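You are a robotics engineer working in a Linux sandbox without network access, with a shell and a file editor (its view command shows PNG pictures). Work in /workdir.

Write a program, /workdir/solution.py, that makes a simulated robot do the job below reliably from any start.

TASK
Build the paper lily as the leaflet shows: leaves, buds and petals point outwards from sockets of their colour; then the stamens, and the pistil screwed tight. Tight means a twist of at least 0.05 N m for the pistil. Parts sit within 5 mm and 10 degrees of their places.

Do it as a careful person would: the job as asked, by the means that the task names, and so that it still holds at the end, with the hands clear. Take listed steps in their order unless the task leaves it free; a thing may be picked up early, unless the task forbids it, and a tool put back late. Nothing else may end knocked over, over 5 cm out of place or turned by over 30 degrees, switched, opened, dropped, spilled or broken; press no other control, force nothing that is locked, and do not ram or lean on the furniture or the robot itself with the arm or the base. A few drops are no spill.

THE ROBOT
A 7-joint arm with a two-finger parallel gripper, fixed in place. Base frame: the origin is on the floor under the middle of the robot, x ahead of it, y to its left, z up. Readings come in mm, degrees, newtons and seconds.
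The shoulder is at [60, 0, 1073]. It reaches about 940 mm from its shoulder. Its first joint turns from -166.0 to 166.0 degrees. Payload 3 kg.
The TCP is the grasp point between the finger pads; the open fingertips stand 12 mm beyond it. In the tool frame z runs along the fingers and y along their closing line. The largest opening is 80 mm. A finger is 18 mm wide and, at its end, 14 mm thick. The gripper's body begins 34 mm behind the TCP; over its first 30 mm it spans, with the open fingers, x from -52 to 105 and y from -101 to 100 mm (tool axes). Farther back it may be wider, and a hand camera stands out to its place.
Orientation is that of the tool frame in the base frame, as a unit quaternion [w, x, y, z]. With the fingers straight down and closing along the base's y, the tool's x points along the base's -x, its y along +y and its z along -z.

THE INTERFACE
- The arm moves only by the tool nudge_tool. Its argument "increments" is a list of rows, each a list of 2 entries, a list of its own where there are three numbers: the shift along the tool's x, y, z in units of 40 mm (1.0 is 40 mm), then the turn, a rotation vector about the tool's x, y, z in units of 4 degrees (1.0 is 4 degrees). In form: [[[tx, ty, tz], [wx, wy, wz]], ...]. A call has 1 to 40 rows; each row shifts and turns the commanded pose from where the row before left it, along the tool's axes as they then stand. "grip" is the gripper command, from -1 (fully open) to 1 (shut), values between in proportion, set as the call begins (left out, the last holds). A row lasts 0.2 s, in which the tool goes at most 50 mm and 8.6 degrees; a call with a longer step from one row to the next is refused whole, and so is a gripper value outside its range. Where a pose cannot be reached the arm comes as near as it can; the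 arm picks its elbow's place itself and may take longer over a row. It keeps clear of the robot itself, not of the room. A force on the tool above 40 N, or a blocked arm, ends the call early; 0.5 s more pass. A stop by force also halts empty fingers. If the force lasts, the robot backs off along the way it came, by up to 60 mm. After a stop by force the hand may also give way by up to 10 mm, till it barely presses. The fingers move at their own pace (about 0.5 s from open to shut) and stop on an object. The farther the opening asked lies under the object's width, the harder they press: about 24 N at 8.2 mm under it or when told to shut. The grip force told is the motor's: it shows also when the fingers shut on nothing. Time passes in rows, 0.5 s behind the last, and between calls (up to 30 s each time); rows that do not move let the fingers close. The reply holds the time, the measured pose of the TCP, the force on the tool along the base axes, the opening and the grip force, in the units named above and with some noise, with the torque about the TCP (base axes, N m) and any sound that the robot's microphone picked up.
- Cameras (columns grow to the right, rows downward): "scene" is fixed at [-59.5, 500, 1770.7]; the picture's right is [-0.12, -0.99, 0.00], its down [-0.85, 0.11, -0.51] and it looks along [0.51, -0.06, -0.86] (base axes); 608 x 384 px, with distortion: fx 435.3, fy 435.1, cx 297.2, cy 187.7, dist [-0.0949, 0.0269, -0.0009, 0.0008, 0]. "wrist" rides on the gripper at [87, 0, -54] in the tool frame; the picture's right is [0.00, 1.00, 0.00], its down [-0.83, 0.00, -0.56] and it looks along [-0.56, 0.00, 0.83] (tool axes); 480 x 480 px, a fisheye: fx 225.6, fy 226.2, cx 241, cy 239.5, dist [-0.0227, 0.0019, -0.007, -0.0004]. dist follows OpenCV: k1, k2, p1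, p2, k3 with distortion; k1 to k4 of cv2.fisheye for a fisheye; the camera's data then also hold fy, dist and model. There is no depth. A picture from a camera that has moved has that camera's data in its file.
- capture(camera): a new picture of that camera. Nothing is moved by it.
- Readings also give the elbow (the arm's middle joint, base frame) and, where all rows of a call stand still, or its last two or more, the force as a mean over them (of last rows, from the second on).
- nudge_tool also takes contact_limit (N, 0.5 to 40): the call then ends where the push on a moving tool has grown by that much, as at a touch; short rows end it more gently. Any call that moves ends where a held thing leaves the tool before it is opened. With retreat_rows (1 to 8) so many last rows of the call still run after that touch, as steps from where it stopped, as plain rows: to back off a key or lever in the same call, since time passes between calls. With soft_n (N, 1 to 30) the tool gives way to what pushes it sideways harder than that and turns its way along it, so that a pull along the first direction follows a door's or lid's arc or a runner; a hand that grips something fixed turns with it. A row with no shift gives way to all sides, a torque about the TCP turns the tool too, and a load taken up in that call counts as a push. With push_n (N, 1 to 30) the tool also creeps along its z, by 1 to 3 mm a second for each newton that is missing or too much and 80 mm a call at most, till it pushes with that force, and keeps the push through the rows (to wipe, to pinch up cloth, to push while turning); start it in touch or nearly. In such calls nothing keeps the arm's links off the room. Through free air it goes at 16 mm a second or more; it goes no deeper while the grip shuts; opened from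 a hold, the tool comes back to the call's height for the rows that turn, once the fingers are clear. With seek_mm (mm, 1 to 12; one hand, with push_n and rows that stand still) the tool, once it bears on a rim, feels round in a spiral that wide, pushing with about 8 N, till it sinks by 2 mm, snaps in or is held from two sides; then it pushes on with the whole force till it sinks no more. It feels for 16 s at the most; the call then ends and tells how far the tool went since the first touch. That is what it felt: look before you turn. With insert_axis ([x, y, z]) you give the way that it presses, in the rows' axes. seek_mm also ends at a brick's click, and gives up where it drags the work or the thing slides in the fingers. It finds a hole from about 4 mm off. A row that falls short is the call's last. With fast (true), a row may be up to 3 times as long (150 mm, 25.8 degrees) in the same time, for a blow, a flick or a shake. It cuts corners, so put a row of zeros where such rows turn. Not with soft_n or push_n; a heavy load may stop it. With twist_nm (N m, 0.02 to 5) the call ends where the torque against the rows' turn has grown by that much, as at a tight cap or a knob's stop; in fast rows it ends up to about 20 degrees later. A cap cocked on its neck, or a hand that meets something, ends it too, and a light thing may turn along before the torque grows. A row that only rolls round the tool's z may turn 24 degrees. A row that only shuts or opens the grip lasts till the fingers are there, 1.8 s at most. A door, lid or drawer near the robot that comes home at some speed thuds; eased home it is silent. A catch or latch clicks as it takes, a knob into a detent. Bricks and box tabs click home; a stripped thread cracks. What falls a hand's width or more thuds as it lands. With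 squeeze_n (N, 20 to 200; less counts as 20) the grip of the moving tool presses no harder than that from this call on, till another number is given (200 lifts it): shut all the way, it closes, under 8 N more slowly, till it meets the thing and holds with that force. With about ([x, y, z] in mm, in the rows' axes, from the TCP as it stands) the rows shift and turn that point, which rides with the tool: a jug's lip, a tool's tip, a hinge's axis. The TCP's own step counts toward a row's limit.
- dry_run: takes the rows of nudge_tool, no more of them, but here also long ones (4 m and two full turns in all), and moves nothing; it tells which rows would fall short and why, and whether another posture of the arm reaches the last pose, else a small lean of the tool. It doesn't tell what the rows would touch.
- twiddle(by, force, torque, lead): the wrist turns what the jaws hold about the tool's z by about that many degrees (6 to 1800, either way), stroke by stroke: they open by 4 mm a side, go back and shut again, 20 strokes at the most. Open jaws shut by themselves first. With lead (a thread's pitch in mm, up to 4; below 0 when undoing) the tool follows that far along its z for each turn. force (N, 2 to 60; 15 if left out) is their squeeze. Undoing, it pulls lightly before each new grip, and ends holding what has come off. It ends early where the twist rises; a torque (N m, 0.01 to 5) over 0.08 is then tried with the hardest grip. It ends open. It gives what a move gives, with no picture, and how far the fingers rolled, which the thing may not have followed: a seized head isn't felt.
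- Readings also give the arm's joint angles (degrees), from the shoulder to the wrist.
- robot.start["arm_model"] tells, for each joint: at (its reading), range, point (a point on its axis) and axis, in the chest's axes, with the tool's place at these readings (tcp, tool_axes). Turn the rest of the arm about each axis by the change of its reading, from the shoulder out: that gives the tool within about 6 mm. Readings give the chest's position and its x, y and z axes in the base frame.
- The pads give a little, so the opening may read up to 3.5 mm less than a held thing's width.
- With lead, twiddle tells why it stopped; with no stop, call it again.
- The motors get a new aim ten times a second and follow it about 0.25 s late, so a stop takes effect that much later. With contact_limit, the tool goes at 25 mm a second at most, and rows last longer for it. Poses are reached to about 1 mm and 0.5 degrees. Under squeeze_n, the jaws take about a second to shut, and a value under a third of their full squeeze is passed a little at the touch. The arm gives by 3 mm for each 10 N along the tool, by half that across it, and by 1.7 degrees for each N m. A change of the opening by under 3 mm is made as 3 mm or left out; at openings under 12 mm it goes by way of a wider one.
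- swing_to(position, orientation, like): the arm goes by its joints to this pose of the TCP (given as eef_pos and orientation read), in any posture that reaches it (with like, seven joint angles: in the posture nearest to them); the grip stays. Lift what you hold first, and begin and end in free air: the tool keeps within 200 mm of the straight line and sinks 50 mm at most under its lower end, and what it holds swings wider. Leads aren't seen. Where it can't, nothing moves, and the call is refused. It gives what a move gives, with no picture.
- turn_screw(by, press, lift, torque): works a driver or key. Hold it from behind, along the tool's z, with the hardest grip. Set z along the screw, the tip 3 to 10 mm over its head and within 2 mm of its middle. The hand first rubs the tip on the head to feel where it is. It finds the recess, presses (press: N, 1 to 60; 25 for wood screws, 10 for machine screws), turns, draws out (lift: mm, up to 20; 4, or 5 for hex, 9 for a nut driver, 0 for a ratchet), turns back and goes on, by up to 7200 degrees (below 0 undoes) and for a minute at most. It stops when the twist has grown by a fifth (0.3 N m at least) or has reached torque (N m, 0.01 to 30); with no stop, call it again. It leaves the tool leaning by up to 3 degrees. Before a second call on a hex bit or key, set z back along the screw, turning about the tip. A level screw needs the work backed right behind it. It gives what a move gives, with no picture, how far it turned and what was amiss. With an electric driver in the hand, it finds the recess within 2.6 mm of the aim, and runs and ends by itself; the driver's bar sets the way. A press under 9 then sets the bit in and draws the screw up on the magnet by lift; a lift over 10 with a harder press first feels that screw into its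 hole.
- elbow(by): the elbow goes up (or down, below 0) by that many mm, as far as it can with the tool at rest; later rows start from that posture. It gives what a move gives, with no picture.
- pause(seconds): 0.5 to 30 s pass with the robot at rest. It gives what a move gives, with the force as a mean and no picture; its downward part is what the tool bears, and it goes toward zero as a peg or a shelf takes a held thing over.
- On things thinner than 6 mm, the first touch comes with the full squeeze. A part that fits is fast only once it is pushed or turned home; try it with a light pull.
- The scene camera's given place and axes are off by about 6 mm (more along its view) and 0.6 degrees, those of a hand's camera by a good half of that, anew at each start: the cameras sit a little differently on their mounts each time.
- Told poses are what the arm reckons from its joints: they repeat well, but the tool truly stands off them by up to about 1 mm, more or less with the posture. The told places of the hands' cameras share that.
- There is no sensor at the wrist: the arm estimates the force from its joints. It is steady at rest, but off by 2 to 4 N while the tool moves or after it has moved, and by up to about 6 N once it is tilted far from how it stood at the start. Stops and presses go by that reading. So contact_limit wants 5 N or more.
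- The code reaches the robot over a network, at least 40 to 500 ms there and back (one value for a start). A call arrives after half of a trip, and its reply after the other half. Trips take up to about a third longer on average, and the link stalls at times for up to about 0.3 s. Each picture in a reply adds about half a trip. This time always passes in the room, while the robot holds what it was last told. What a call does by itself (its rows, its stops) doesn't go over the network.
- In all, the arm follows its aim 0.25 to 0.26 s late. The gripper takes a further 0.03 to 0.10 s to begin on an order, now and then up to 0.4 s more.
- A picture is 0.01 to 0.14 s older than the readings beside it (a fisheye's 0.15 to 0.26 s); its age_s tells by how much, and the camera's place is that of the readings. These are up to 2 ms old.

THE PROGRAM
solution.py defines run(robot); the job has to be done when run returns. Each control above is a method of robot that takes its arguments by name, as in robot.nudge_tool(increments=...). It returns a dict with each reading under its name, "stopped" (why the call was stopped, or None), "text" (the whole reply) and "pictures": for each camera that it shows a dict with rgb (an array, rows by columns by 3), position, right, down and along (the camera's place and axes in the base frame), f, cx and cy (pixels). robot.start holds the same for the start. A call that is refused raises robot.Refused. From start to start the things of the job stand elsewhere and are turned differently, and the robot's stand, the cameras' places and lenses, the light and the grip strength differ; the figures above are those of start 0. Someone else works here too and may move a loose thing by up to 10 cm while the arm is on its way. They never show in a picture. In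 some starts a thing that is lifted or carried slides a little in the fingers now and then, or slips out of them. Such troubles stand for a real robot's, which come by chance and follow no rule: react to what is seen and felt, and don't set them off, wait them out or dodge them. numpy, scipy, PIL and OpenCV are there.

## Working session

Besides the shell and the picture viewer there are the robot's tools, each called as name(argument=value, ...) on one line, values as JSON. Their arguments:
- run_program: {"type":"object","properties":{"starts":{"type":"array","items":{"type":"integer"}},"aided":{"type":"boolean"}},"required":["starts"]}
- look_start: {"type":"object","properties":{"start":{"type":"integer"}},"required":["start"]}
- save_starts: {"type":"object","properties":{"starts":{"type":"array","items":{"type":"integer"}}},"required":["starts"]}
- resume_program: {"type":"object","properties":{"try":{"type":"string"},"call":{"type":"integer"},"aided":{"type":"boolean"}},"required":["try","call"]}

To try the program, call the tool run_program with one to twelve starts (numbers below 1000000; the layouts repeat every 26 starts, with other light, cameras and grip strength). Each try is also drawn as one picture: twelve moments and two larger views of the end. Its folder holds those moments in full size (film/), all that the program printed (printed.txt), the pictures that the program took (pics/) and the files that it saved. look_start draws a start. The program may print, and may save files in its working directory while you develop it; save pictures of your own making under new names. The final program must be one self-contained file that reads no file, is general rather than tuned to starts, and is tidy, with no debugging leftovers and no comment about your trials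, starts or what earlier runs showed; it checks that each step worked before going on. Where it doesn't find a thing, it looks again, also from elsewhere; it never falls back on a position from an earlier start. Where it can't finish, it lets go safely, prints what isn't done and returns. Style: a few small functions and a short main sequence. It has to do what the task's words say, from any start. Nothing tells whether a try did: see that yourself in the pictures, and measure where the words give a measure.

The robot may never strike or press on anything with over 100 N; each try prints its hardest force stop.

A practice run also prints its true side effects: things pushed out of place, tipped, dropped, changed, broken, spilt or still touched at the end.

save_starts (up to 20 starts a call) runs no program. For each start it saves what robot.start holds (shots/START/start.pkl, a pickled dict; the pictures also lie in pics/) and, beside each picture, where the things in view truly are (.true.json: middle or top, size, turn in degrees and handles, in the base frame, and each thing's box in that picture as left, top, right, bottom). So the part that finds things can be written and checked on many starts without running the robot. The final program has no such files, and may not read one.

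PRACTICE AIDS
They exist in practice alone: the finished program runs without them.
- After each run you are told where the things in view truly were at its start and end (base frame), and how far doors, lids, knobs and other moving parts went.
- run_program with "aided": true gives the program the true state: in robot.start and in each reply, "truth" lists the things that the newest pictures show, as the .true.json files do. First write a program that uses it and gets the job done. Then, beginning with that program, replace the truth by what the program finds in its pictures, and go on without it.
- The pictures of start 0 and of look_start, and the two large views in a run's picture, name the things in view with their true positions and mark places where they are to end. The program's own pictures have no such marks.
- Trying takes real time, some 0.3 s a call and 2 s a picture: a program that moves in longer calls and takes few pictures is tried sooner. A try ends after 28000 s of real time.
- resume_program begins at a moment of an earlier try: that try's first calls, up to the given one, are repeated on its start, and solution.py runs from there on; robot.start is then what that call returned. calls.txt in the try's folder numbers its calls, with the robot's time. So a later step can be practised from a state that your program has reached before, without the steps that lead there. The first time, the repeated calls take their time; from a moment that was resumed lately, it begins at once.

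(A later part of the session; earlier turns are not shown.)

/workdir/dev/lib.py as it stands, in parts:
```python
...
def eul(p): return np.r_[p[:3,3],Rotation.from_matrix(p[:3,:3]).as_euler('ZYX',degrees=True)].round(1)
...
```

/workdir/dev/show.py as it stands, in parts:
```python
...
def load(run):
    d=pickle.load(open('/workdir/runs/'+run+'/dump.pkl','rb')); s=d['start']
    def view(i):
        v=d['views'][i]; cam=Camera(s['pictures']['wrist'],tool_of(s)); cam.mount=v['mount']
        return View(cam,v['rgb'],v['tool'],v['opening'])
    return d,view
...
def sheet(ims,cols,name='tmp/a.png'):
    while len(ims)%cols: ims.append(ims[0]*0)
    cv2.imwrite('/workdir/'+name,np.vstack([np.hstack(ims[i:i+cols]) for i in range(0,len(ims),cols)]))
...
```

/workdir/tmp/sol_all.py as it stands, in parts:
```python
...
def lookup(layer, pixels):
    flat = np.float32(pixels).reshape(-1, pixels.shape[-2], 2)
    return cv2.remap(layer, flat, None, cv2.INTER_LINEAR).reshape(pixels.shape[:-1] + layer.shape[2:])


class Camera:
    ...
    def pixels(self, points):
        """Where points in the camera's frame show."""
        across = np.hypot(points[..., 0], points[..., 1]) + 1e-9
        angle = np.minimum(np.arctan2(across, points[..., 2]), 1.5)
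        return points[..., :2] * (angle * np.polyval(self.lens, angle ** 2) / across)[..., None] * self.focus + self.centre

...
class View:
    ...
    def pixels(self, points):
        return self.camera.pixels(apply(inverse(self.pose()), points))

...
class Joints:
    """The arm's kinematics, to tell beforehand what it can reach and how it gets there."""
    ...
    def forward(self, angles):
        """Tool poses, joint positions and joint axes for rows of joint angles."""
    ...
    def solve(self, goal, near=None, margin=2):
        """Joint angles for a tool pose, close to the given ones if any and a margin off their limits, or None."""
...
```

run_program(starts=[28,29,30,31,32,35])

```text
start 28: the program ran to its end; ended at 3553 s after 2237 calls; force stops 0; side effects: none; picture: runs/038_start28/film.png
truly, at the start (base frame, mm): flower stand middle [629.0, 290.0, 809.0], turned 41.0 degrees; paper leaf middle [188.0, 647.0, 745.0], turned 19.0 degrees; paper leaf middle [477.0, 357.0, 745.0], turned 58.0 degrees; paper leaf middle [320.0, 560.0, 749.0], turned -101.0 degrees; paper bud middle [587.0, -89.0, 738.0], turned 50.0 degrees; paper bud middle [734.0, -134.0, 747.0], turned 124.0 degrees; pink petal middle [370.0, 728.0, 745.0], turned -163.0 degrees; pink petal middle [484.0, 496.0, 745.0], turned 79.0 degrees; pink petal middle [334.0, 277.0, 745.0], turned 64.0 degrees; red petal middle [529.0, 77.0, 746.0], turned -104.0 degrees; red petal middle [890.0, 150.0, 746.0], turned 165.0 degrees; red petal middle [818.0, 19.0, 756.0], turned 163.0 degrees; stamen ring middle [441.0, 237.0, 766.0], turned 53.0 degrees; pistil middle [629.0, 14.0, 783.0], turned -135.0 degrees; peg board middle [247.0, 460.0, 750.0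], turned -45.0 degrees; leaflet middle [746.0, 489.0, 873.0], turned -43.0 degrees
truly, at the end (base frame, mm): flower stand middle [628.0, 287.0, 809.0], turned 41.0 degrees; paper leaf middle [727.0, 306.0, 780.0], turned 11.0 degrees; paper leaf middle [563.0, 363.0, 780.0], turned 131.0 degrees; paper leaf middle [595.0, 192.0, 780.0], turned -109.0 degrees; paper bud middle [541.0, 271.0, 786.0], turned -169.0 degrees; paper bud middle [658.0, 370.0, 786.0], turned 71.0 degrees; pink petal middle [694.0, 299.0, 852.0], turned 11.0 degrees; pink petal middle [606.0, 224.0, 852.0], turned -109.0 degrees; pink petal middle [584.0, 338.0, 852.0], turned 131.0 degrees; red petal middle [649.0, 346.0, 865.0], turned 71.0 degrees; red petal middle [567.0, 275.0, 865.0], turned -169.0 degrees; red petal middle [669.0, 239.0, 865.0], turned -49.0 degrees; stamen ring middle [628.0, 287.0, 879.0], turned 40.0 degrees; pistil middle [628.0, 287.0, 902.0], turned 97.0 degrees; leaflet middle [746.0, 489.0, 873.0], turned -43.0 degrees; peg board middle [682.0, 43.0, 750.0], turned -45.0 degrees
mounted 13 calls 2237 cpu 232 troubles 13 ['c529 the bud slipped out of the fingers', 'c772 the bud slipped out of the fingers', 'c809 the bud is not where it was', 'c886 the arm fell short']

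start 29: the program ran to its end; ended at 1675 s after 1078 calls; force stops 0; side effects: lily bud is still touched; picture: runs/038_start29/film.png
truly, at the start (base frame, mm): flower stand middle [600.0, 297.0, 809.0], turned -134.0 degrees; paper leaf middle [596.0, 608.0, 745.0], turned 116.0 degrees; paper leaf middle [138.0, 490.0, 745.0], turned -62.0 degrees; paper leaf middle [284.0, 390.0, 749.0], turned 62.0 degrees; paper bud middle [693.0, 161.0, 750.0], turned 153.0 degrees; paper bud middle [787.0, -138.0, 750.0], turned -71.0 degrees; pink petal middle [629.0, 444.0, 745.0], turned -21.0 degrees; pink petal middle [408.0, 330.0, 745.0], turned -175.0 degrees; pink petal middle [519.0, 540.0, 745.0], turned -166.0 degrees; red petal middle [489.0, 201.0, 746.0], turned 81.0 degrees; red petal middle [881.0, 187.0, 746.0], turned -11.0 degrees; red petal middle [914.0, -71.0, 746.0], turned 3.0 degrees; stamen ring middle [757.0, 355.0, 766.0], turned 40.0 degrees; pistil middle [695.0, -17.0, 783.0], turned -130.0 degrees
truly, at the end (base frame, mm): flower stand middle [597.0, 303.0, 809.0], turned -134.0 degrees; paper leaf middle [620.0, 401.0, 780.0], turned 76.0 degrees; paper leaf middle [501.0, 274.0, 780.0], turned -164.0 degrees; paper leaf middle [670.0, 234.0, 780.0], turned -44.0 degrees; paper bud middle [577.0, 217.0, 786.0], turned -104.0 degrees; paper bud middle [56.0, 605.0, 827.0], turned -1.0 degrees; pink petal middle [344.0, 723.0, 745.0], turned 120.0 degrees; pink petal middle [408.0, 330.0, 745.0], turned -175.0 degrees; pink petal middle [519.0, 540.0, 745.0], turned -166.0 degrees; red petal middle [167.0, 662.0, 746.0], turned 119.0 degrees; red petal middle [881.0, 187.0, 746.0], turned -11.0 degrees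; red petal middle [914.0, -71.0, 746.0], turned 3.0 degrees; stamen ring middle [757.0, 355.0, 766.0], turned 40.0 degrees; pistil middle [145.0, 582.0, 774.0], turned -124.0 degrees; peg board middle [298.0, 500.0, 750.0], turned -42.0 degrees
Stopped: the arm fell short. Not done: 1 x bud, 3 x pink petal, 3 x red petal, 1 x stamen ring, 1 x pistil, tightening the pistil.
mounted 4 calls 1078 cpu 113 troubles 15 ['c91 the pink petal is not under the fingers', 'c126 the pink petal is not where it was', 'c285 the leaf is not where it was', 'c775 the fingers meet something on the way to the bud']

start 30: the program ran to its end; ended at 1593 s after 1064 calls; force stops 0; side effects: none; picture: runs/038_start30/film.png
truly, at the start (base frame, mm): flower stand middle [635.0, 343.0, 809.0], turned 117.0 degrees; paper leaf middle [255.0, 707.0, 745.0], turned 133.0 degrees; paper leaf middle [306.0, 296.0, 745.0], turned 129.0 degrees; paper leaf middle [527.0, 497.0, 745.0], turned -149.0 degrees; paper bud middle [660.0, 235.0, 747.0], turned -79.0 degrees; paper bud middle [588.0, 18.0, 747.0], turned -46.0 degrees; pink petal middle [494.0, 298.0, 745.0], turned -42.0 degrees; pink petal middle [496.0, 572.0, 745.0], turned 55.0 degrees; pink petal middle [469.0, 188.0, 745.0], turned -129.0 degrees; red petal middle [566.0, 150.0, 746.0], turned -53.0 degrees; red petal middle [829.0, 269.0, 746.0], turned 62.0 degrees; red petal middle [854.0, -3.0, 751.0], turned 177.0 degrees; stamen ring middle [817.0, -143.0, 766.0], turned 125.0 degrees; pistil middle [700.0, 14.0, 783.0], turned -135.0 degrees
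truly, at the end (base frame, mm): flower stand middle [634.0, 343.0, 809.0], turned 117.0 degrees; paper leaf middle [639.0, 444.0, 780.0], turned 87.0 degrees; paper leaf middle [545.0, 297.0, 780.0], turned -153.0 degrees; paper leaf middle [719.0, 289.0, 780.0], turned -33.0 degrees; paper bud middle [560.0, 391.0, 786.0], turned 147.0 degrees; paper bud middle [630.0, 255.0, 786.0], turned -93.0 degrees; pink petal middle [691.0, 307.0, 852.0], turned -33.0 degrees; pink petal middle [637.0, 410.0, 852.0], turned 87.0 degrees; pink petal middle [574.0, 312.0, 852.0], turned -153.0 degrees; red petal middle [582.0, 377.0, 865.0], turned 147.0 degrees; red petal middle [631.0, 280.0, 865.0], turned -93.0 degrees; red petal middle [690.0, 372.0, 865.0], turned 27.0 degrees; stamen ring middle [634.0, 343.0, 879.0], turned -64.0 degrees; pistil middle [634.0, 343.0, 902.0], turned -51.0 degrees; leaflet middle [812.0, 549.0, 873.0], turned -46.0 degrees; peg board middle [742.0, 35.0, 750.0], turned -45.0 degrees
mounted 13 calls 1064 cpu 121 troubles 1 ['c437 the arm fell short']

start 31: the program ran to its end; ended at 2529 s after 1339 calls; force stops 0; side effects: none; picture: runs/038_start31/film.png
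truly, at the start (base frame, mm): flower stand middle [542.0, 289.0, 809.0], turned -114.0 degrees; paper leaf middle [305.0, 261.0, 745.0], turned -49.0 degrees; paper leaf middle [416.0, 184.0, 745.0], turned -137.0 degrees; paper leaf middle [130.0, 596.0, 745.0], turned 17.0 degrees; paper bud middle [489.0, 72.0, 747.0], turned -82.0 degrees; paper bud middle [859.0, -21.0, 747.0], turned 90.0 degrees; pink petal middle [320.0, 687.0, 745.0], turned -169.0 degrees; pink petal middle [442.0, 405.0, 745.0], turned 23.0 degrees; pink petal middle [124.0, 417.0, 752.0], turned 81.0 degrees; red petal middle [469.0, 92.0, 746.0], turned -104.0 degrees; red petal middle [768.0, -148.0, 746.0], turned 174.0 degrees; red petal middle [660.0, 184.0, 746.0], turned -34.0 degrees; stamen ring middle [726.0, 8.0, 775.0], turned 92.0 degrees; pistil middle [629.0, 14.0, 783.0], turned -135.0 degrees; peg board middle [247.0, 460.0, 750.0], turned -45.0 degrees
truly, at the end (base frame, mm): flower stand middle [542.0, 289.0, 809.0], turned -113.0 degrees; paper leaf middle [461.0, 229.0, 780.0], turned -143.0 degrees; paper leaf middle [530.0, 389.0, 780.0], turned 97.0 degrees; paper leaf middle [634.0, 249.0, 780.0], turned -23.0 degrees; paper bud middle [612.0, 342.0, 786.0], turned 37.0 degrees; paper bud middle [552.0, 201.0, 786.0], turned -83.0 degrees; pink petal middle [488.0, 249.0, 852.0], turned -143.0 degrees; pink petal middle [603.0, 262.0, 852.0], turned -23.0 degrees; pink petal middle [534.0, 356.0, 852.0], turned 97.0 degrees; red petal middle [484.0, 314.0, 865.0], turned 157.0 degrees; red petal middle [592.0, 326.0, 865.0], turned 37.0 degrees; red petal middle [549.0, 227.0, 865.0], turned -83.0 degrees; stamen ring middle [542.0, 289.0, 879.0],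 turned 63.0 degrees; pistil middle [542.0, 289.0, 902.0], turned 105.0 degrees; leaflet middle [816.0, 422.0, 873.0], turned -37.0 degrees; peg board middle [672.0, 35.0, 750.0], turned -45.0 degrees
mounted 13 calls 1339 cpu 137 troubles 3 ['c337 the arm fell short', 'c374 the arm fell short', 'c716 the pink petal sticks in its holder']

start 32: the program ran to its end; ended at 1914 s after 1179 calls; force stops 0; side effects: none; picture: runs/038_start32/film.png
truly, at the start (base frame, mm): flower stand middle [497.0, 340.0, 809.0], turned -147.0 degrees; paper leaf middle [179.0, 350.0, 749.0], turned 108.0 degrees; paper leaf middle [405.0, 251.0, 745.0], turned -48.0 degrees; paper leaf middle [147.0, 585.0, 745.0], turned 61.0 degrees; paper bud middle [548.0, 198.0, 747.0], turned 21.0 degrees; paper bud middle [738.0, -77.0, 750.0], turned -53.0 degrees; pink petal middle [330.0, 741.0, 745.0], turned 131.0 degrees; pink petal middle [386.0, 640.0, 745.0], turned -121.0 degrees; pink petal middle [411.0, 554.0, 745.0], turned 49.0 degrees; red petal middle [681.0, 323.0, 746.0], turned -137.0 degrees; red petal middle [848.0, 124.0, 746.0], turned 12.0 degrees; red petal middle [765.0, 30.0, 773.0], turned 44.0 degrees; stamen ring middle [510.0, 34.0, 775.0], turned 7.0 degrees; pistil middle [591.0, -13.0, 783.0], turned -136.0 degrees; peg board middle [247.0, 460.0, 750.0], turned -45.0 degrees
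truly, at the end (base frame, mm): flower stand middle [497.0, 340.0, 809.0], turned -147.0 degrees; paper leaf middle [552.0, 256.0, 780.0], turned -57.0 degrees; paper leaf middle [396.0, 335.0, 780.0], turned -177.0 degrees; paper leaf middle [542.0, 430.0, 780.0], turned 63.0 degrees; paper bud middle [457.0, 261.0, 786.0], turned -117.0 degrees; paper bud middle [585.0, 345.0, 786.0], turned 3.0 degrees; pink petal middle [430.0, 336.0, 852.0], turned -177.0 degrees; pink petal middle [527.0, 400.0, 852.0], turned 63.0 degrees; pink petal middle [533.0, 284.0, 852.0], turned -57.0 degrees; red petal middle [468.0, 284.0, 865.0], turned -117.0 degrees; red petal middle [559.0, 343.0, 865.0], turned 3.0 degrees; red petal middle [463.0, 392.0, 865.0], turned 123.0 degrees; stamen ring middle [497.0, 340.0, 879.0], turned -151.0 degrees; pistil middle [497.0, 340.0, 902.0], turned 143.0 degrees; leaflet middle [777.0, 489.0, 873.0], turned -43.0 degrees; peg board middle [247.0, 460.0, 750.0], turned -45.0 degrees
mounted 13 calls 1179 cpu 128 troubles 3 ['c107 the arm fell short', 'c207 the leaf slipped out of the fingers', 'c242 the leaf is not where it was']

start 35: the program ran to its end; ended at 3298 s after 2130 calls; force stops 0; side effects: none; picture: runs/038_start35/film.png
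truly, at the start (base frame, mm): flower stand middle [625.0, 477.0, 809.0], turned 125.0 degrees; paper leaf middle [448.0, 355.0, 745.0], turned -99.0 degrees; paper leaf middle [371.0, 302.0, 745.0], turned 132.0 degrees; paper leaf middle [625.0, 287.0, 745.0], turned -68.0 degrees; paper bud middle [597.0, 80.0, 751.0], turned -149.0 degrees; paper bud middle [722.0, 355.0, 747.0], turned 70.0 degrees; pink petal middle [471.0, 778.0, 745.0], turned -95.0 degrees; pink petal middle [397.0, 609.0, 767.0], turned 45.0 degrees; pink petal middle [299.0, 423.0, 749.0], turned 61.0 degrees; red petal middle [819.0, 207.0, 751.0], turned -114.0 degrees; red petal middle [921.0, -18.0, 746.0], turned 91.0 degrees; red petal middle [814.0, -69.0, 746.0], turned -36.0 degrees; stamen ring middle [683.0, -1.0, 766.0], turned 47.0 degrees; pistil middle [700.0, 85.0, 783.0], turned -135.0 degrees; peg board middle [742.0, 106.0, 750.0], turned -45.0 degrees
truly, at the end (base frame, mm): flower stand middle [605.0, 458.0, 809.0], turned 126.0 degrees; paper leaf middle [596.0, 558.0, 780.0], turned 96.0 degrees; paper leaf middle [697.0, 416.0, 780.0], turned -24.0 degrees; paper leaf middle [523.0, 400.0, 780.0], turned -144.0 degrees; paper bud middle [614.0, 370.0, 786.0], turned -84.0 degrees; paper bud middle [525.0, 494.0, 786.0], turned 156.0 degrees; pink petal middle [599.0, 525.0, 852.0], turned 96.0 degrees; pink petal middle [667.0, 430.0, 852.0], turned -24.0 degrees; pink petal middle [551.0, 419.0, 852.0], turned -144.0 degrees; red petal middle [549.0, 484.0, 865.0], turned 156.0 degrees; red petal middle [612.0, 396.0, 865.0], turned -84.0 degrees; red petal middle [656.0, 494.0, 865.0], turned 36.0 degrees; stamen ring middle [606.0, 458.0, 879.0], turned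 160.0 degrees; pistil middle [605.0, 458.0, 902.0], turned -159.0 degrees; leaflet middle [752.0, 637.0, 873.0], turned -42.0 degrees; peg board middle [318.0, 530.0, 750.0], turned -45.0 degrees
mounted 13 calls 2130 cpu 204 troubles 5 ['c158 the leaf slipped out of the fingers', 'c982 the fingers meet something on the way to the red petal', 'c1016 the fingers meet something on the way to the red petal', 'c1050 the fingers meet something on the way to the red petal']
```

```bash
cd /workdir; W=170 ./sm 038_start29 700 1078 "swing_to" | cut -c1-170 | head -70
```

```text
c701 bud m3 cpu88
c708 @bud 603 320 849 73 3.2 0.7 r660 low 95
c708 carry 7.5 r-60l15i stand(583 253 776 -106 0 0) gap 0.2
c721 held-plan -0.8 0 0.3 0.8 -0.5 0.1
c721 insert stand(583 253 776 -106 0 0) gap 0
c748 let_go off 0.6 -0.4 0.4 0 0.6 0.9
c750 bud m3 cpu90
c758 @bud 583 252 776 -105 2.6 2.1 r555 low 22
c758 bud m4 cpu90
c765 @bud 783 -98 755 -71 8.7 83 r733 low 0.6
c765 carry 17 r-80l30i stand(584 312 855 133 0 0) gap 0
c775 cl8 op 30 g0 F -0.9 -1.2 2.9 stopped in row 5
c775 TROUBLE the fingers meet something on the way to the bud
c790 bud m4 cpu93
c797 @bud 784 -97 754 -72 1.9 97 r733 low 1.0
c797 carry 15 r-100l15i stand(592 282 855 -106 0 0) gap 0
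c810 held-plan 0.3 3.0 0.6 0.3 1.0 2.7
c810 insert stand(592 282 855 -106 0 0) gap 0
c861 let_go off -0.6 -1.9 0.5 0.1 0.2 0.2
c863 bud m4 cpu96
c883 TROUBLE the bud is not where it was
c897 bud m4 cpu99
c918 TROUBLE the bud is not where it was
c933 bud m4 cpu103
c954 TROUBLE the bud is not where it was
c969 bud m4 cpu106
c977 @bud 648 248 824 80 87 -152 r624 low 0.1
c977 carry 10 r0l-30i stand(614 304 855 13 -0.1 0) gap 0
c991 held-plan 1.0 0 -0.4 -0.1 0.1 -0.3
c991 insert stand(614 304 855 13 -0.1 0) gap 0
c1014 cl9 op 8.1 g24 F -2.1 -0.5 2.0 stopped in row 6
c1032 cl9 op 8.1 g24 F 0.5 -0.4 1.6 stopped in row 7
c1041 cl9 op 8.1 g23 F -0.8 -0.7 0.1 stopped in row 3
c1050 cl9 op 8.4 g19 F 0.5 -1.9 0.8 stopped in row 6
c1056 SHORT 4.2 -0.3 13 0.3 0.1 -0.6 z 142 F 12 1.5 32 st 426 [ -47 76 77 130 -146 60 95] clock: 1640|eef_pos: [607, 300, 882]|orientation: [0.446, 091
c1056 TROUBLE the arm fell short
c1057 SHORT -4.3 -0.4 -13 -0.6 0.6 0.5 z 159 F -0.9 -2.5 -0.3 st 417 [ -48 75 79 131 -143 61 93] clock: 1642|eef_pos: [603, 300, 899]|orientation: [0.44, 0
c1057 lay table2(17 605 753 0 27 0)
c1060 SHORT 2.2 3.0 35 -0.1 -0.2 -0.1 z 91 F -1.1 -1.1 -0.1 st 538 [120 35 -22 110 -20 43 119] clock: 1652|eef_pos: [12, 608, 831]|orientation: [0.231, 012,
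c1060 TROUBLE the arm fell short
c1061 lay table2(17 605 753 0 27 0)
c1063 SHORT 0.1 -0.6 53 0 -0.2 0 z 110 F 0.8 0.1 -0.1 st 538 [120 33 -22 111 -21 45 119] clock: 1656|eef_pos: [9.9, 605, 850]|orientation: [0.231, 011, 0.
c1063 TROUBLE the arm fell short
c1064 lay table2(17 605 753 0 27 0)
c1066 SHORT 0.1 0.7 42 0.1 0.2 -0.2 z 98 F 0.5 -1.9 0.4 st 538 [120 34 -21 111 -21 44 119] clock: 1660|eef_pos: [9.9, 606, 838]|orientation: [0.228, 013, 0.97
c1066 TROUBLE the arm fell short
c1067 lay table2(17 605 753 0 27 0)
c1069 SHORT -0.2 -0.2 45 0.2 0.2 -0.2 z 102 F -0.3 -1.0 -0.3 st 538 [119 33 -21 111 -21 44 119] clock: 1663|eef_pos: [9.6, 605, 842]|orientation: [0.228, 013,
c1069 TROUBLE the arm fell short
c1070 lay table2(17 605 753 0 27 0)
c1072 SHORT -0.6 0 47 -0.1 -0.2 0.4 z 103 F -1.1 -1.1 1.1 st 538 [119 33 -20 111 -22 45 119] clock: 1667|eef_pos: [9.2, 605, 843]|orientation: [0.231, 008, 
c1072 TROUBLE the arm fell short
c1073 lay table2(17 605 753 0 27 0)
c1075 SHORT 0.7 -0.3 43 -0.1 -0.2 -0.1 z 99 F 0.5 -1.5 0.6 st 538 [120 34 -21 111 -21 44 119] clock: 1671|eef_pos: [10, 605, 839]|orientation: [0.231, 012, 
c1075 TROUBLE the arm fell short
c1076 lay table2(17 605 753 0 27 0)
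c1078 SHORT 0.1 0.6 38 0 0.2 -0.1 z 95 F -1.0 -1.0 0.3 st 538 [119 34 -20 110 -21 44 119] clock: 1675|eef_pos: [9.9, 606, 835]|orientation: [0.228, 012, 0.9
c1078 TROUBLE the arm fell short
```

```bash
cd /workdir && W=150 ./lg 038_start29 797 977 "see_held|search|inspect|aim_at|TROU|cl[0-9]|gather|seek" | cut -c1-110 | head -60; grep -n "SHORT" runs/038_start29/log.txt | sed -n 3,4p | cut -c1-100; sed -n '1058,1063p' runs/038_start29/calls.txt | cut -c1-400
```

```text
c797 f218 inspect bud v 167 168 q 0.85 (0.85 0.86) d 0.2 0.1 -0.3 -0.6 -2.6 -0.3
c797 inspect -> bud 784.2 -97.7 754.8 -72.2 1.9 97.4 r733 low 1.0
c810 f221 see_held bud v 170 q 0.72 (0.72 0.86) d -0.0 2.9 -0.6 0.3 0.9 3.1
c815 f222 see_held bud v 171 q 0.81 (0.81 0.84) d 0.2 0.3 0.0 0.9 -0.5 0.8
c815 f223 aim_at flower v 171 q 0.68 (0.68 0.69) d -0.0 0.5 0.0 -0.0 0.0 -0.2
c819 f224 see_held bud v 172 q 0.83 (0.83 0.85) d 0.3 0.3 -0.0 1.0 -0.4 0.8
c819 f225 aim_at stand v 171 172 q 0.59 d -0.2 -0.2 0.1 -0.0 -0.0 -0.2
c823 f226 see_held bud v 173 q 0.76 (0.76 0.83) d 0.6 -2.6 0.0 0.9 -1.1 -2.0
c829 f227 see_held bud v 174 q 0.71 (0.71 0.87) d 0.2 -3.2 0.2 1.0 -0.3 -2.9
c835 f228 see_held bud v 175 q 0.77 (0.77 0.87) d -0.2 -0.9 0.3 -0.1 -0.6 -0.9
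c841 f229 see_held bud v 176 q 0.74 (0.74 0.86) d -0.2 -2.4 0.1 0.5 -0.4 -2.2
c847 f230 see_held bud v 177 q 0.76 (0.76 0.85) d -0.2 -0.6 0.3 -0.1 -0.4 -0.6
c854 f231 see_held bud v 178 q 0.75 (0.75 0.88) d -0.2 -0.7 0.3 0.3 -0.5 -0.6
c860 f232 see_held bud v 179 q 0.68 (0.68 0.74) d -0.1 -0.5 0.2 0.4 -0.4 -0.5
c870 f233 inspect bud v 180 181 q 0.04 (0.04 0.16) d -0.1 0.4 0.0 -0.0 -0.1 0.2
c870 f234 search bud v 180 181 q 0.24 d 0.1 28.5 -76.5 -65.5 21.1 -134.3
c870 seek 
c883 gather 
c883 f235 search bud v 182 183 184 185 q 0.50 d 14.2 18.9 74.0 -19.6 127.5 -9.4
c883 f236 search bud v 182 183 185 184 q 0.43 d -14.2 -8.9 35.0 134.8 52.7 -45.5
c883 TROUBLE the bud is not where it was
c905 f238 inspect bud v 190 191 q 0.32 (0.32 0.29) d -1.3 -0.3 1.9 -1.2 -1.9 -5.4
c905 f239 search bud v 190 191 q 0.32 d 12.6 15.5 56.3 52.1 98.4 -64.8
c905 seek 
c918 gather 
c918 f240 search bud v 194 193 195 192 q 0.44 d 16.3 18.2 53.5 -59.4 122.7 26.8
c918 f241 search bud v 195 192 194 193 q 0.23 d -9.8 -55.8 6.0 81.4 89.0 85.4
c918 f242 search bud v 192 195 193 194 q 0.32 d -31.0 -21.0 72.3 134.3 58.5 -47.5
c918 TROUBLE the bud is not where it was
c941 f244 inspect bud v 200 201 q 0.34 (0.34 0.32) d 0.2 1.0 -0.9 -0.3 0.6 1.8
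c941 f245 search bud v 200 201 q 0.35 d 13.6 16.3 55.9 -63.2 121.9 29.7
c941 seek 
c954 gather 
c954 f246 search bud v 204 203 205 202 q 0.61 d 15.9 17.6 63.9 93.4 55.9 -92.4
c954 f247 search bud v 205 202 204 203 q 0.23 d -16.8 -52.2 27.4 -127.5 -114.0 -15.6
c954 TROUBLE the bud is not where it was
c977 f249 inspect bud v 210 211 q 0.69 (0.69 0.67) d 0.2 0.4 0.3 -1.6 -1.7 -5.6
c977 f250 search bud v 210 211 q 0.38 d 14.7 19.1 56.9 -93.6 107.2 58.3
c977 inspect -> bud 648.0 248.1 824.3 80.3 87.6 -152.7 r624 low 0.1
476:c1060      SHORT 2.2 3.0 35.3 -0.1 -0.2 -0.1 z 91.7 F -1.1 -1.1 -0.1 st 538 [120  35 -22 110 -20
480:c1063      SHORT 0.1 -0.6 53.7 0.0 -0.2 0.0 z 110.1 F 0.8 0.1 -0.1 st 538 [120  33 -22 111 -21  
1058 1643.4 s nudge_tool
1059 1650.2 s nudge_tool
1060 1652.4 s nudge_tool
1061 1653.9 s nudge_tool
1062 1655.3 s nudge_tool
1063 1656.2 s nudge_tool
```

```bash
cd /workdir && cat > tmp/t11.py <<'EOF'
from show import *
d,view=load('038_start29'); J=Joints(d['start']); print(J.low,J.high)
for v in d['views'][208:]: print(v['call'],v['angles'],eul(v['tool']))
EOF
./py tmp/t11.py | cut -c1-150; grep -h "SHORT" runs/03[78]_*/log.txt | sed 's/  */ /g; s/clock.*//' | cut -c1-130 | head -40
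```

```text
[-164.  -99. -164.   28. -164.  -33. -209.] [164.  99. 164. 174. 164. 179. 119.]
966 [ 58.8  33.9 -34.6  98.4  18.8  69.2 -11.9] [ 593.4  298.4  916.5 -151.   -14.8 -179.7]
969 [ 65.6  31.5 -43.9 108.2  43.2  59.1  54.9] [595.4 303.3 916.5 124.3 -15.  180. ]
973 [  30.2   17.1  -11.7  135.7   18.6   13.1 -200.2] [593.3 157.9 871.   22.1 -15.1 180. ]
977 [  40.7   14.4  -12.5  129.5    5.4   36.3 -178. ] [ 536.9  253.5  892.7   22.1   -0.2 -179.9]
982 [  -2.5   39.6    7.4  116.6  -78.7  -29.3 -145.6] [ 631.9  226.1  851.7   52.2  -44.4 -178.8]
991 [  -6.9   39.9   14.2  110.9  -91.5  -24.2 -132.7] [ 643.8  242.1  870.3   52.1  -43.9 -178.6]
996 [ -48.7   79.8   85.4  129.9 -133.2   66.    81.7] [ 609.3  303.   933.5 -166.5   47.9  179.8]
1001 [ -47.4   81.2   79.6  128.9 -139.5   63.7   85.4] [ 608.3  302.5  884.9 -167.    48.2  179.3]
1007 [ -45.9   78.8   76.8  127.9 -140.4   61.2   88.4] [ 608.1  302.5  868.1 -166.8   48.3  179.4]
1010 [ -47.1   76.8   80.1  129.  -136.4   61.7   86.9] [ 608.3  302.2  898.6 -166.8   48.3  179.4]
1016 [ -46.    78.6   76.7  128.7 -143.2   62.    91.4] [ 607.9  303.2  871.3 -168.6   50.5  178.4]
1019 [ -46.9   77.1   79.3  129.5 -140.3   62.3   90.3] [ 607.7  303.6  895.  -168.4   50.6  178.5]
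1025 [ -45.8   78.    76.   128.6 -143.8   61.2   91.8] [ 607.2  302.2  867.6 -167.9   50.7  178.8]
1028 [ -47.2   76.8   79.3  129.6 -139.9   61.9   89.8] [ 607.4  302.   896.2 -167.9   50.5  178.7]
1034 [ -46.4   78.4   75.3  129.6 -148.5   61.3   94.7] [ 606.2  301.7  867.4 -168.8   53.8  177.7]
1037 [ -47.5   76.8   77.9  130.5 -145.3   61.5   93.4] [ 606.6  300.6  890.9 -168.9   53.7  177.8]
1043 [ -45.7   78.    75.2  129.1 -148.    60.8   95. ] [ 606.4  305.4  867.8 -168.9   53.5  177.2]
1046 [ -46.7   76.4   77.7  129.9 -145.1   61.    93.8] [ 606.6  305.   890.2 -168.8   53.6  177.4]
1052 [ -45.8   77.2   75.2  128.5 -146.6   60.2   94.9] [ 610.8  301.3  868.4 -169.6   52.9  177. ]
1055 [ -46.8   75.6   77.8  129.4 -143.5   60.4   93.8] [ 610.3  302.   891.7 -169.7   52.9  177.1]
c906 SHORT 3.3 3.2 -4.7 -0.0 0.3 -0.1 z 315.3 F 1.4 0.0 -0.8 st 575 [ 23 26 -38 100 19 36 -182] 
c1138 SHORT 3.2 2.5 -4.9 0.0 0.4 0.2 z 315.1 F 1.0 -0.5 0.5 st 546 [ 31 22 -42 107 19 33 -183] 
c591 SHORT 318.9 -233.6 0.7 -52.8 80.2 6.6 z 129.8 F 0.2 0.1 -1.1 st 623 [ 164 -80 -90 134 -91 111 -105] 
c711 SHORT 4.7 -0.1 -3.5 -5.9 0.5 9.7 z 90.9 F 0.5 -1.7 -0.6 st 583 [114 39 -3 98 -29 60 119] 
c1027 SHORT -2.1 -1.7 0.7 0.1 -0.6 7.7 z 131.2 F 0.5 -1.4 -0.7 st 479 [ 162 -21 -161 124 -11 35 119] 
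c1291 SHORT 0.7 0.7 -40.3 0.1 -0.0 0.2 z 180.5 F 1.7 -2.8 0.3 st 391 [164 5 -83 143 9 37 119] 
c1292 SHORT 0.5 1.6 -28.9 0.1 -0.1 -0.0 z 181.6 F 1.9 -3.2 0.6 st 389 [164 6 -82 143 9 37 119] 
c147 SHORT 1.6 -0.2 -0.9 2.9 -1.6 -5.5 z 101.7 F -1.1 1.7 -0.5 st 345 [164 -99 -90 143 -85 123 28] 
c1069 SHORT 23.0 -21.6 -1.0 0.1 -6.9 -1.5 z 319.0 F -0.7 -0.3 -1.4 st 559 [ 164 -61 -92 102 -88 65 -130] 
c1170 SHORT 187.0 -104.6 -1.2 18.5 -13.7 -19.5 z 318.8 F 1.3 -0.4 -1.4 st 562 [ 164 -67 -90 111 -112 56 -112] 
c1265 SHORT 20.5 -17.3 1.9 0.4 -6.4 -1.2 z 321.9 F -1.2 -1.9 -1.2 st 556 [ 164 -64 -89 103 -90 68 -130] 
c886 SHORT 2.5 6.6 -12.2 -0.3 -0.2 -0.4 z 37.3 F -0.3 -1.8 0.6 st 451 [123 41 -30 125 -31 -6 115] 
c1056 SHORT 4.2 -0.3 13.7 0.3 0.1 -0.6 z 142.7 F 12.2 1.5 32.1 st 426 [ -47 76 77 130 -146 60 95] 
c1057 SHORT -4.3 -0.4 -13.3 -0.6 0.6 0.5 z 159.4 F -0.9 -2.5 -0.3 st 417 [ -48 75 79 131 -143 61 93] 
c1060 SHORT 2.2 3.0 35.3 -0.1 -0.2 -0.1 z 91.7 F -1.1 -1.1 -0.1 st 538 [120 35 -22 110 -20 43 119] 
c1063 SHORT 0.1 -0.6 53.7 0.0 -0.2 0.0 z 110.1 F 0.8 0.1 -0.1 st 538 [120 33 -22 111 -21 45 119] 
c1066 SHORT 0.1 0.7 42.1 0.1 0.2 -0.2 z 98.5 F 0.5 -1.9 0.4 st 538 [120 34 -21 111 -21 44 119] 
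c1069 SHORT -0.2 -0.2 45.6 0.2 0.2 -0.2 z 102.0 F -0.3 -1.0 -0.3 st 538 [119 33 -21 111 -21 44 119] 
c1072 SHORT -0.6 0.0 47.5 -0.1 -0.2 0.4 z 103.9 F -1.1 -1.1 1.1 st 538 [119 33 -20 111 -22 45 119] 
c1075 SHORT 0.7 -0.3 43.3 -0.1 -0.2 -0.1 z 99.7 F 0.5 -1.5 0.6 st 538 [120 34 -21 111 -21 44 119] 
c1078 SHORT 0.1 0.6 38.9 0.0 0.2 -0.1 z 95.3 F -1.0 -1.0 0.3 st 538 [119 34 -20 110 -21 44 119] 
c437 SHORT 13.4 17.2 -16.1 0.1 0.2 0.3 z 67.8 F -1.0 -2.5 0.4 st 426 [ 6 47 31 129 -3 -33 -110] 
c337 SHORT 0.7 -0.3 10.8 -0.4 0.3 0.5 z 173.6 F -1.1 -1.8 -0.7 st 318 [ 117 45 -76 154 164 74 -209] 
c340 SHORT 61.6 -22.5 5.9 4.0 7.8 13.5 z 209.5 F -1.6 1.6 0.3 st 509 [128 22 -48 117 46 56 56] 
c374 SHORT -2.8 -3.2 -4.9 0.2 0.2 -0.1 z 46.2 F -0.7 0.1 0.1 st 684 [ -7 65 4 63 -5 38 -178] 
c107 SHORT 1.1 -1.5 19.2 0.7 0.2 0.2 z 87.3 F 0.1 0.6 0.2 st 403 [ 163 -34 -143 135 -52 -2 119] 
c110 SHORT 499.4 -193.9 0.6 -0.7 -19.7 -48.6 z 192.9 F -0.7 0.0 -0.5 st 445 [ 164 -20 -126 140 -41 -1 118] 
```

```bash
cd /workdir && cat > solution.py <<'EOF'
import numpy as np
from scipy.spatial.transform import Rotation as R
def show(r):
    t=[l for l in r['text'].split('\n') if not l.startswith(('clock','eef_pos','orientation','contact_force','ft_torque','opening','gripper_force','chest','elbow','joint'))]
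    print(r.get('clock'),r.get('eef_pos'),np.round(r.get('joint angles',[0])),r.get('stopped'),' | '.join(t)[:330])
def run(robot):
    r=robot.start; show(r)
    ax=R.from_quat(np.roll(r['orientation'],-1)).as_matrix()
    def rows(dz,n): return [[(np.array([0,0,dz/n])@ax/40).tolist(),[0,0,0]]]*n
    dz=796-r['eef_pos'][2]; n=int(abs(dz)/30)+1
    show(robot.dry_run(increments=rows(dz,n)))
    show(robot.nudge_tool(increments=rows(dz,n)))
    r=robot.nudge_tool(increments=[[[0,0,0],[0,0,0]]]*3); show(r)
    dz=796-r['eef_pos'][2]
    show(robot.nudge_tool(increments=rows(dz,10)))
    show(robot.nudge_tool(increments=rows(60,3)))
    show(robot.nudge_tool(increments=rows(-60,3)))
EOF
```

```text
(no output)
```

resume_program(try="038_start29", call=1059)

```text
start 29: the program ran to its end; ended at 1658 s after 6 calls; force stops 0; side effects: lily bud is still touched; picture: runs/039_start29/film.png
truly, at the start (base frame, mm): flower stand middle [600.0, 297.0, 809.0], turned -134.0 degrees; paper leaf middle [596.0, 608.0, 745.0], turned 116.0 degrees; paper leaf middle [138.0, 490.0, 745.0], turned -62.0 degrees; paper leaf middle [284.0, 390.0, 749.0], turned 62.0 degrees; paper bud middle [693.0, 161.0, 750.0], turned 153.0 degrees; paper bud middle [787.0, -138.0, 750.0], turned -71.0 degrees; pink petal middle [629.0, 444.0, 745.0], turned -21.0 degrees; pink petal middle [408.0, 330.0, 745.0], turned -175.0 degrees; pink petal middle [519.0, 540.0, 745.0], turned -166.0 degrees; red petal middle [489.0, 201.0, 746.0], turned 81.0 degrees; red petal middle [881.0, 187.0, 746.0], turned -11.0 degrees; red petal middle [914.0, -71.0, 746.0], turned 3.0 degrees; stamen ring middle [757.0, 355.0, 766.0], turned 40.0 degrees; pistil middle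 [695.0, -17.0, 783.0], turned -130.0 degrees
truly, at the end (base frame, mm): flower stand middle [597.0, 303.0, 809.0], turned -134.0 degrees; paper leaf middle [620.0, 401.0, 780.0], turned 76.0 degrees; paper leaf middle [501.0, 274.0, 780.0], turned -164.0 degrees; paper leaf middle [670.0, 234.0, 780.0], turned -44.0 degrees; paper bud middle [577.0, 217.0, 786.0], turned -104.0 degrees; paper bud middle [58.0, 607.0, 827.0], turned -1.0 degrees; pink petal middle [344.0, 723.0, 745.0], turned 120.0 degrees; pink petal middle [408.0, 330.0, 745.0], turned -175.0 degrees; pink petal middle [519.0, 540.0, 745.0], turned -166.0 degrees; red petal middle [167.0, 662.0, 746.0], turned 119.0 degrees; red petal middle [881.0, 187.0, 746.0], turned -11.0 degrees; red petal middle [914.0, -71.0, 746.0], turned 3.0 degrees; stamen ring middle [757.0, 355.0, 766.0], turned 40.0 degrees; pistil middle [145.0, 582.0, 774.0], turned -124.0 degrees; peg board middle [298.0, 500.0, 750.0], turned -42.0 degrees
1650.2 [11.5, 608.6, 923.4] [114.  24. -14. 110. -26.  54. 118.] None 
None None [0] None would fall short: row 4, 5 (row 4: the arm would meet the robot's body; short by 12.0 mm and 0.0 degrees; no clear posture reaches the last pose from here; it does with the tool turned by [-13.0, 0.0, -7.0] degrees about the base axes)
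1652.5 [12.1, 607.9, 833.2] [120.  35. -22. 110. -20.  43. 119.] None out of reach, approached as far as the arm can: row 4 (row 4: the arm would meet the robot's body; short by 12.0 mm and 0.0 degrees)
1653.8 [12.2, 607.9, 833.1] [120.  35. -22. 110. -20.  43. 119.] None mean force: [-0.7, 0.42, -0.25]
1655.0 [11.5, 608.3, 827.3] [120.  36. -22. 110. -20.  43. 119.] None out of reach, approached as far as the arm can: row 3 (row 3: the arm would meet the robot's body; short by 4.0 mm and 0.0 degrees)
1656.3 [11.5, 607.7, 886.7] [121.  29. -22. 110. -21.  49. 117.] None 
1657.6 [12.0, 608.3, 835.9] [120.  35. -21. 110. -21.  44. 119.] None out of reach, approached as far as the arm can: row 3 (row 3: the arm would meet the robot's body; short by 9.0 mm and 0.0 degrees)
```

```bash
cd /workdir && S=420 C=3 ./py dev/show.py 038_start29 v0 v9 && python3 -c "
import cv2,glob
a=cv2.imread('/workdir/tmp/a.png'); f=sorted(glob.glob('/workdir/runs/039_start29/film/*')); print(f[-3:]); b=cv2.imread(f[-1]); b=cv2.resize(b,(int(b.shape[1]*420/b.shape[0]),420))
cv2.imwrite('/workdir/tmp/a.png',cv2.hconcat([a,b]))"; cat shots/0/pics/000_scene.json | head -30 | tr -d '\n ' | cut -c1-300
```

```text
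['/workdir/runs/039_start29/film/09_1199s.png', '/workdir/runs/039_start29/film/10_1488s.png', '/workdir/runs/039_start29/film/11_1658s.png']
{"position":[-59.5,500.0,1770.7],"right":[-0.1234,-0.9924,0.0],"down":[-0.8524,0.106,-0.5121],"along":[0.5082,-0.0632,-0.8589],"f":435.3,"cx":297.2,"cy":187.7,"fy":435.1,"dist":[-0.0949,0.0269,-0.0009,0.0008,0],"model":"radial","age_s":0.099}
```

View /workdir/tmp/a.png

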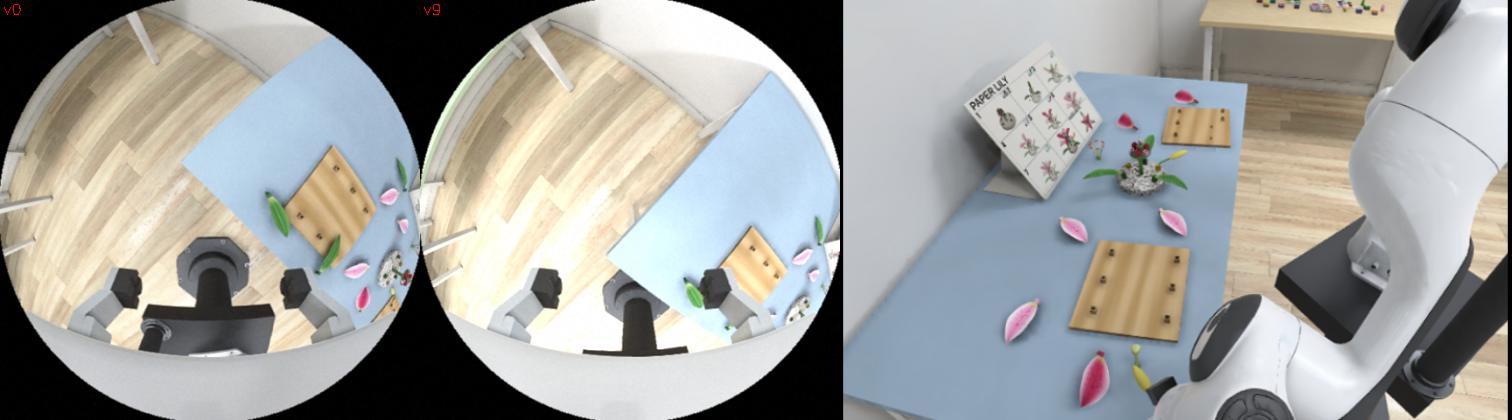

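```bash
cd /workdir && cat > tmp/t12.py <<'EOF'
from show import *
ims=[]
for run in ['038_start29','038_start31','038_start35']:
    d,view=load(run)
    print(d['start']['pictures']['scene']['position'])
    # plan view at z=740 round the robot from views 0,1
    for i in (0,):
        v=view(i); g=np.moveaxis(np.mgrid[-250:250:1.5,-50:450:1.5,0:1][...,0],0,-1)+[0,0,742]
        im=np.uint8(lookup(v.image,v.pixels(g)).clip(0,255)/255)*0+np.uint8(255*(lookup(v.image,v.pixels(g)).clip(0,255)/255)**.6)
        im=im[...,::-1].copy()
        for k in range(0,500,100): cv2.line(im,(0,int((k+50)/1.5)),(333,int((k+50)/1.5)),(0,0,255),1); cv2.line(im,(int((k+50)/1.5),0),(int((k+50)/1.5),333),(0,0,255),1)
        ims.append(im)
sheet(ims,3)
EOF
./py tmp/t12.py
```

```text
[-165.7  724.3 1432.9]
[ 771.4 -603.  1449.5]
[-398.   461.3 1884.6]
```

View /workdir/tmp/a.png

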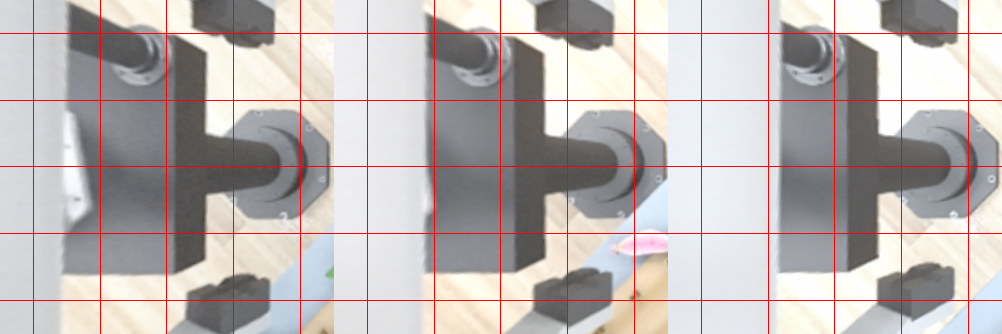

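```bash
cd /workdir && cat > tmp/t13.py <<'EOF'
from show import *
d,view=load('038_start29'); J=Joints(d['start'])
for a in ([120,35,-22,110,-20,43,119],[114,24,-14,110,-26,54,118],[123,41,-30,125,-31,-6,115],[117,45,-76,154,164,74,-209],[114,39,-3,98,-29,60,119],[162,-21,-161,124,-11,35,119],[6,47,31,129,-3,-33,-110]):
    p,pts,ax=J.forward(np.array([a],float)); s=np.vstack([np.linspace(pts[0,1],pts[0,3],20),np.linspace(pts[0,3],pts[0,5],20)])
    print(a,eul(p[0]),pts[0,3].round(),pts[0,5].round(),np.linalg.norm(s[:,:2]-(-160,165),axis=1).min().round(), J.solve(p[0]).round())
# posture deviation statistics
import collections
for run in sorted(os.listdir('runs')):
  if run[:3] in ('038','037'):
    d,view=load(run); out=[]
    for v in d['views']:
        n=J.solve(v['tool'])
        if n is None: continue
        e=J.forward(np.array([n,v['angles']]))[1][:,3]; out.append((np.linalg.norm(e[0]-e[1]),abs(n-v['angles']).max()))
    out=np.array(out); print(run,len(out),np.percentile(out[:,0],(50,80,90,97)).round(),np.percentile(out[:,1],(50,80,90,97)).round())
EOF
./py tmp/t13.py
```

```text
[120, 35, -22, 110, -20, 43, 119] [ 14.3 611.  835.3 177.1  26.1 177.7] [ -35.  226. 1288.] [ -41.  528. 1037.] 139.0 [123.  36. -26. 110. -17.  42. 117.]
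[114, 24, -14, 110, -26, 54, 118] [  7.1 606.5 924.4 179.5  26.8 178.9] [  -4.  192. 1329.] [ -49.  525. 1126.] 158.0 [117.  24. -17. 110. -24.  54. 117.]
[123, 41, -30, 125, -31, -6, 115] [   3.9  601.7  776.  -163.6   18.5  158.9] [ -48.  241. 1265.] [ 30. 454. 944.] 134.0 [  91.   37.    0.  117.  -85.   11. -206.]
[117, 45, -76, 154, 164, 74, -209] [ 472.9  313.4  915.   -38.6   14.3 -103.9] [  23.  248. 1282.] [ 313.  197. 1022.] 193.0 [ 28.   8.   2. 150. 151.  57. 115.]
[114, 39, -3, 98, -29, 60, 119] [-101.2  604.3  832.7 -167.    28.7 -171.8] [ -43.  242. 1267.] [-155.  544. 1042.] 138.0 [118.  39.  -8.  98. -25.  59. 117.]
[162, -21, -161, 124, -11, 35, 119] [630.4  12.2 875.4  69.7  -0.9 178.7] [ 245.  -32. 1340.] [ 538.   -3. 1080.] 275.0 [  2.  20.  -1. 124.   1.  34. 110.]
[6, 47, 31, 129, -3, -33, -110] [ 545.7  394.6  809.8  -43.8    7.6 -133.6] [ 333.   71. 1237.] [389. 258. 896.] 275.0 [ 31.  35.   9. 112. 149.  13. 117.]
037_start27 269 [ 26.  66.  99. 127.] [20. 39. 44. 54.]
037_start28 319 [ 52. 116. 175. 264.] [ 31.  51. 105. 128.]
037_start29 309 [ 50. 127. 154. 207.] [31. 51. 60. 84.]
037_start30 167 [46. 87. 90. 92.] [19. 38. 40. 41.]
037_start31 153 [32. 65. 82. 98.] [20. 34. 42. 58.]
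037_start32 311 [ 54. 117. 156. 194.] [ 34.  55.  67. 121.]
037_start35 228 [ 38.  78. 100. 133.] [19. 36. 44. 55.]
037_start36 223 [ 48. 101. 137. 167.] [27. 43. 52. 61.]
038_start28 448 [ 38.  78. 104. 227.] [21. 37. 47. 67.]
038_start29 228 [ 30.  75. 101. 353.] [ 15.  35.  47. 296.]
038_start30 213 [ 24.  74. 100. 132.] [14. 32. 42. 60.]
038_start31 267 [ 40. 106. 125. 162.] [26. 48. 55. 66.]
038_start32 237 [ 59. 125. 157. 193.] [ 36.  56.  63. 125.]
038_start35 424 [ 38.  82. 104. 152.] [18. 42. 48. 55.]
```

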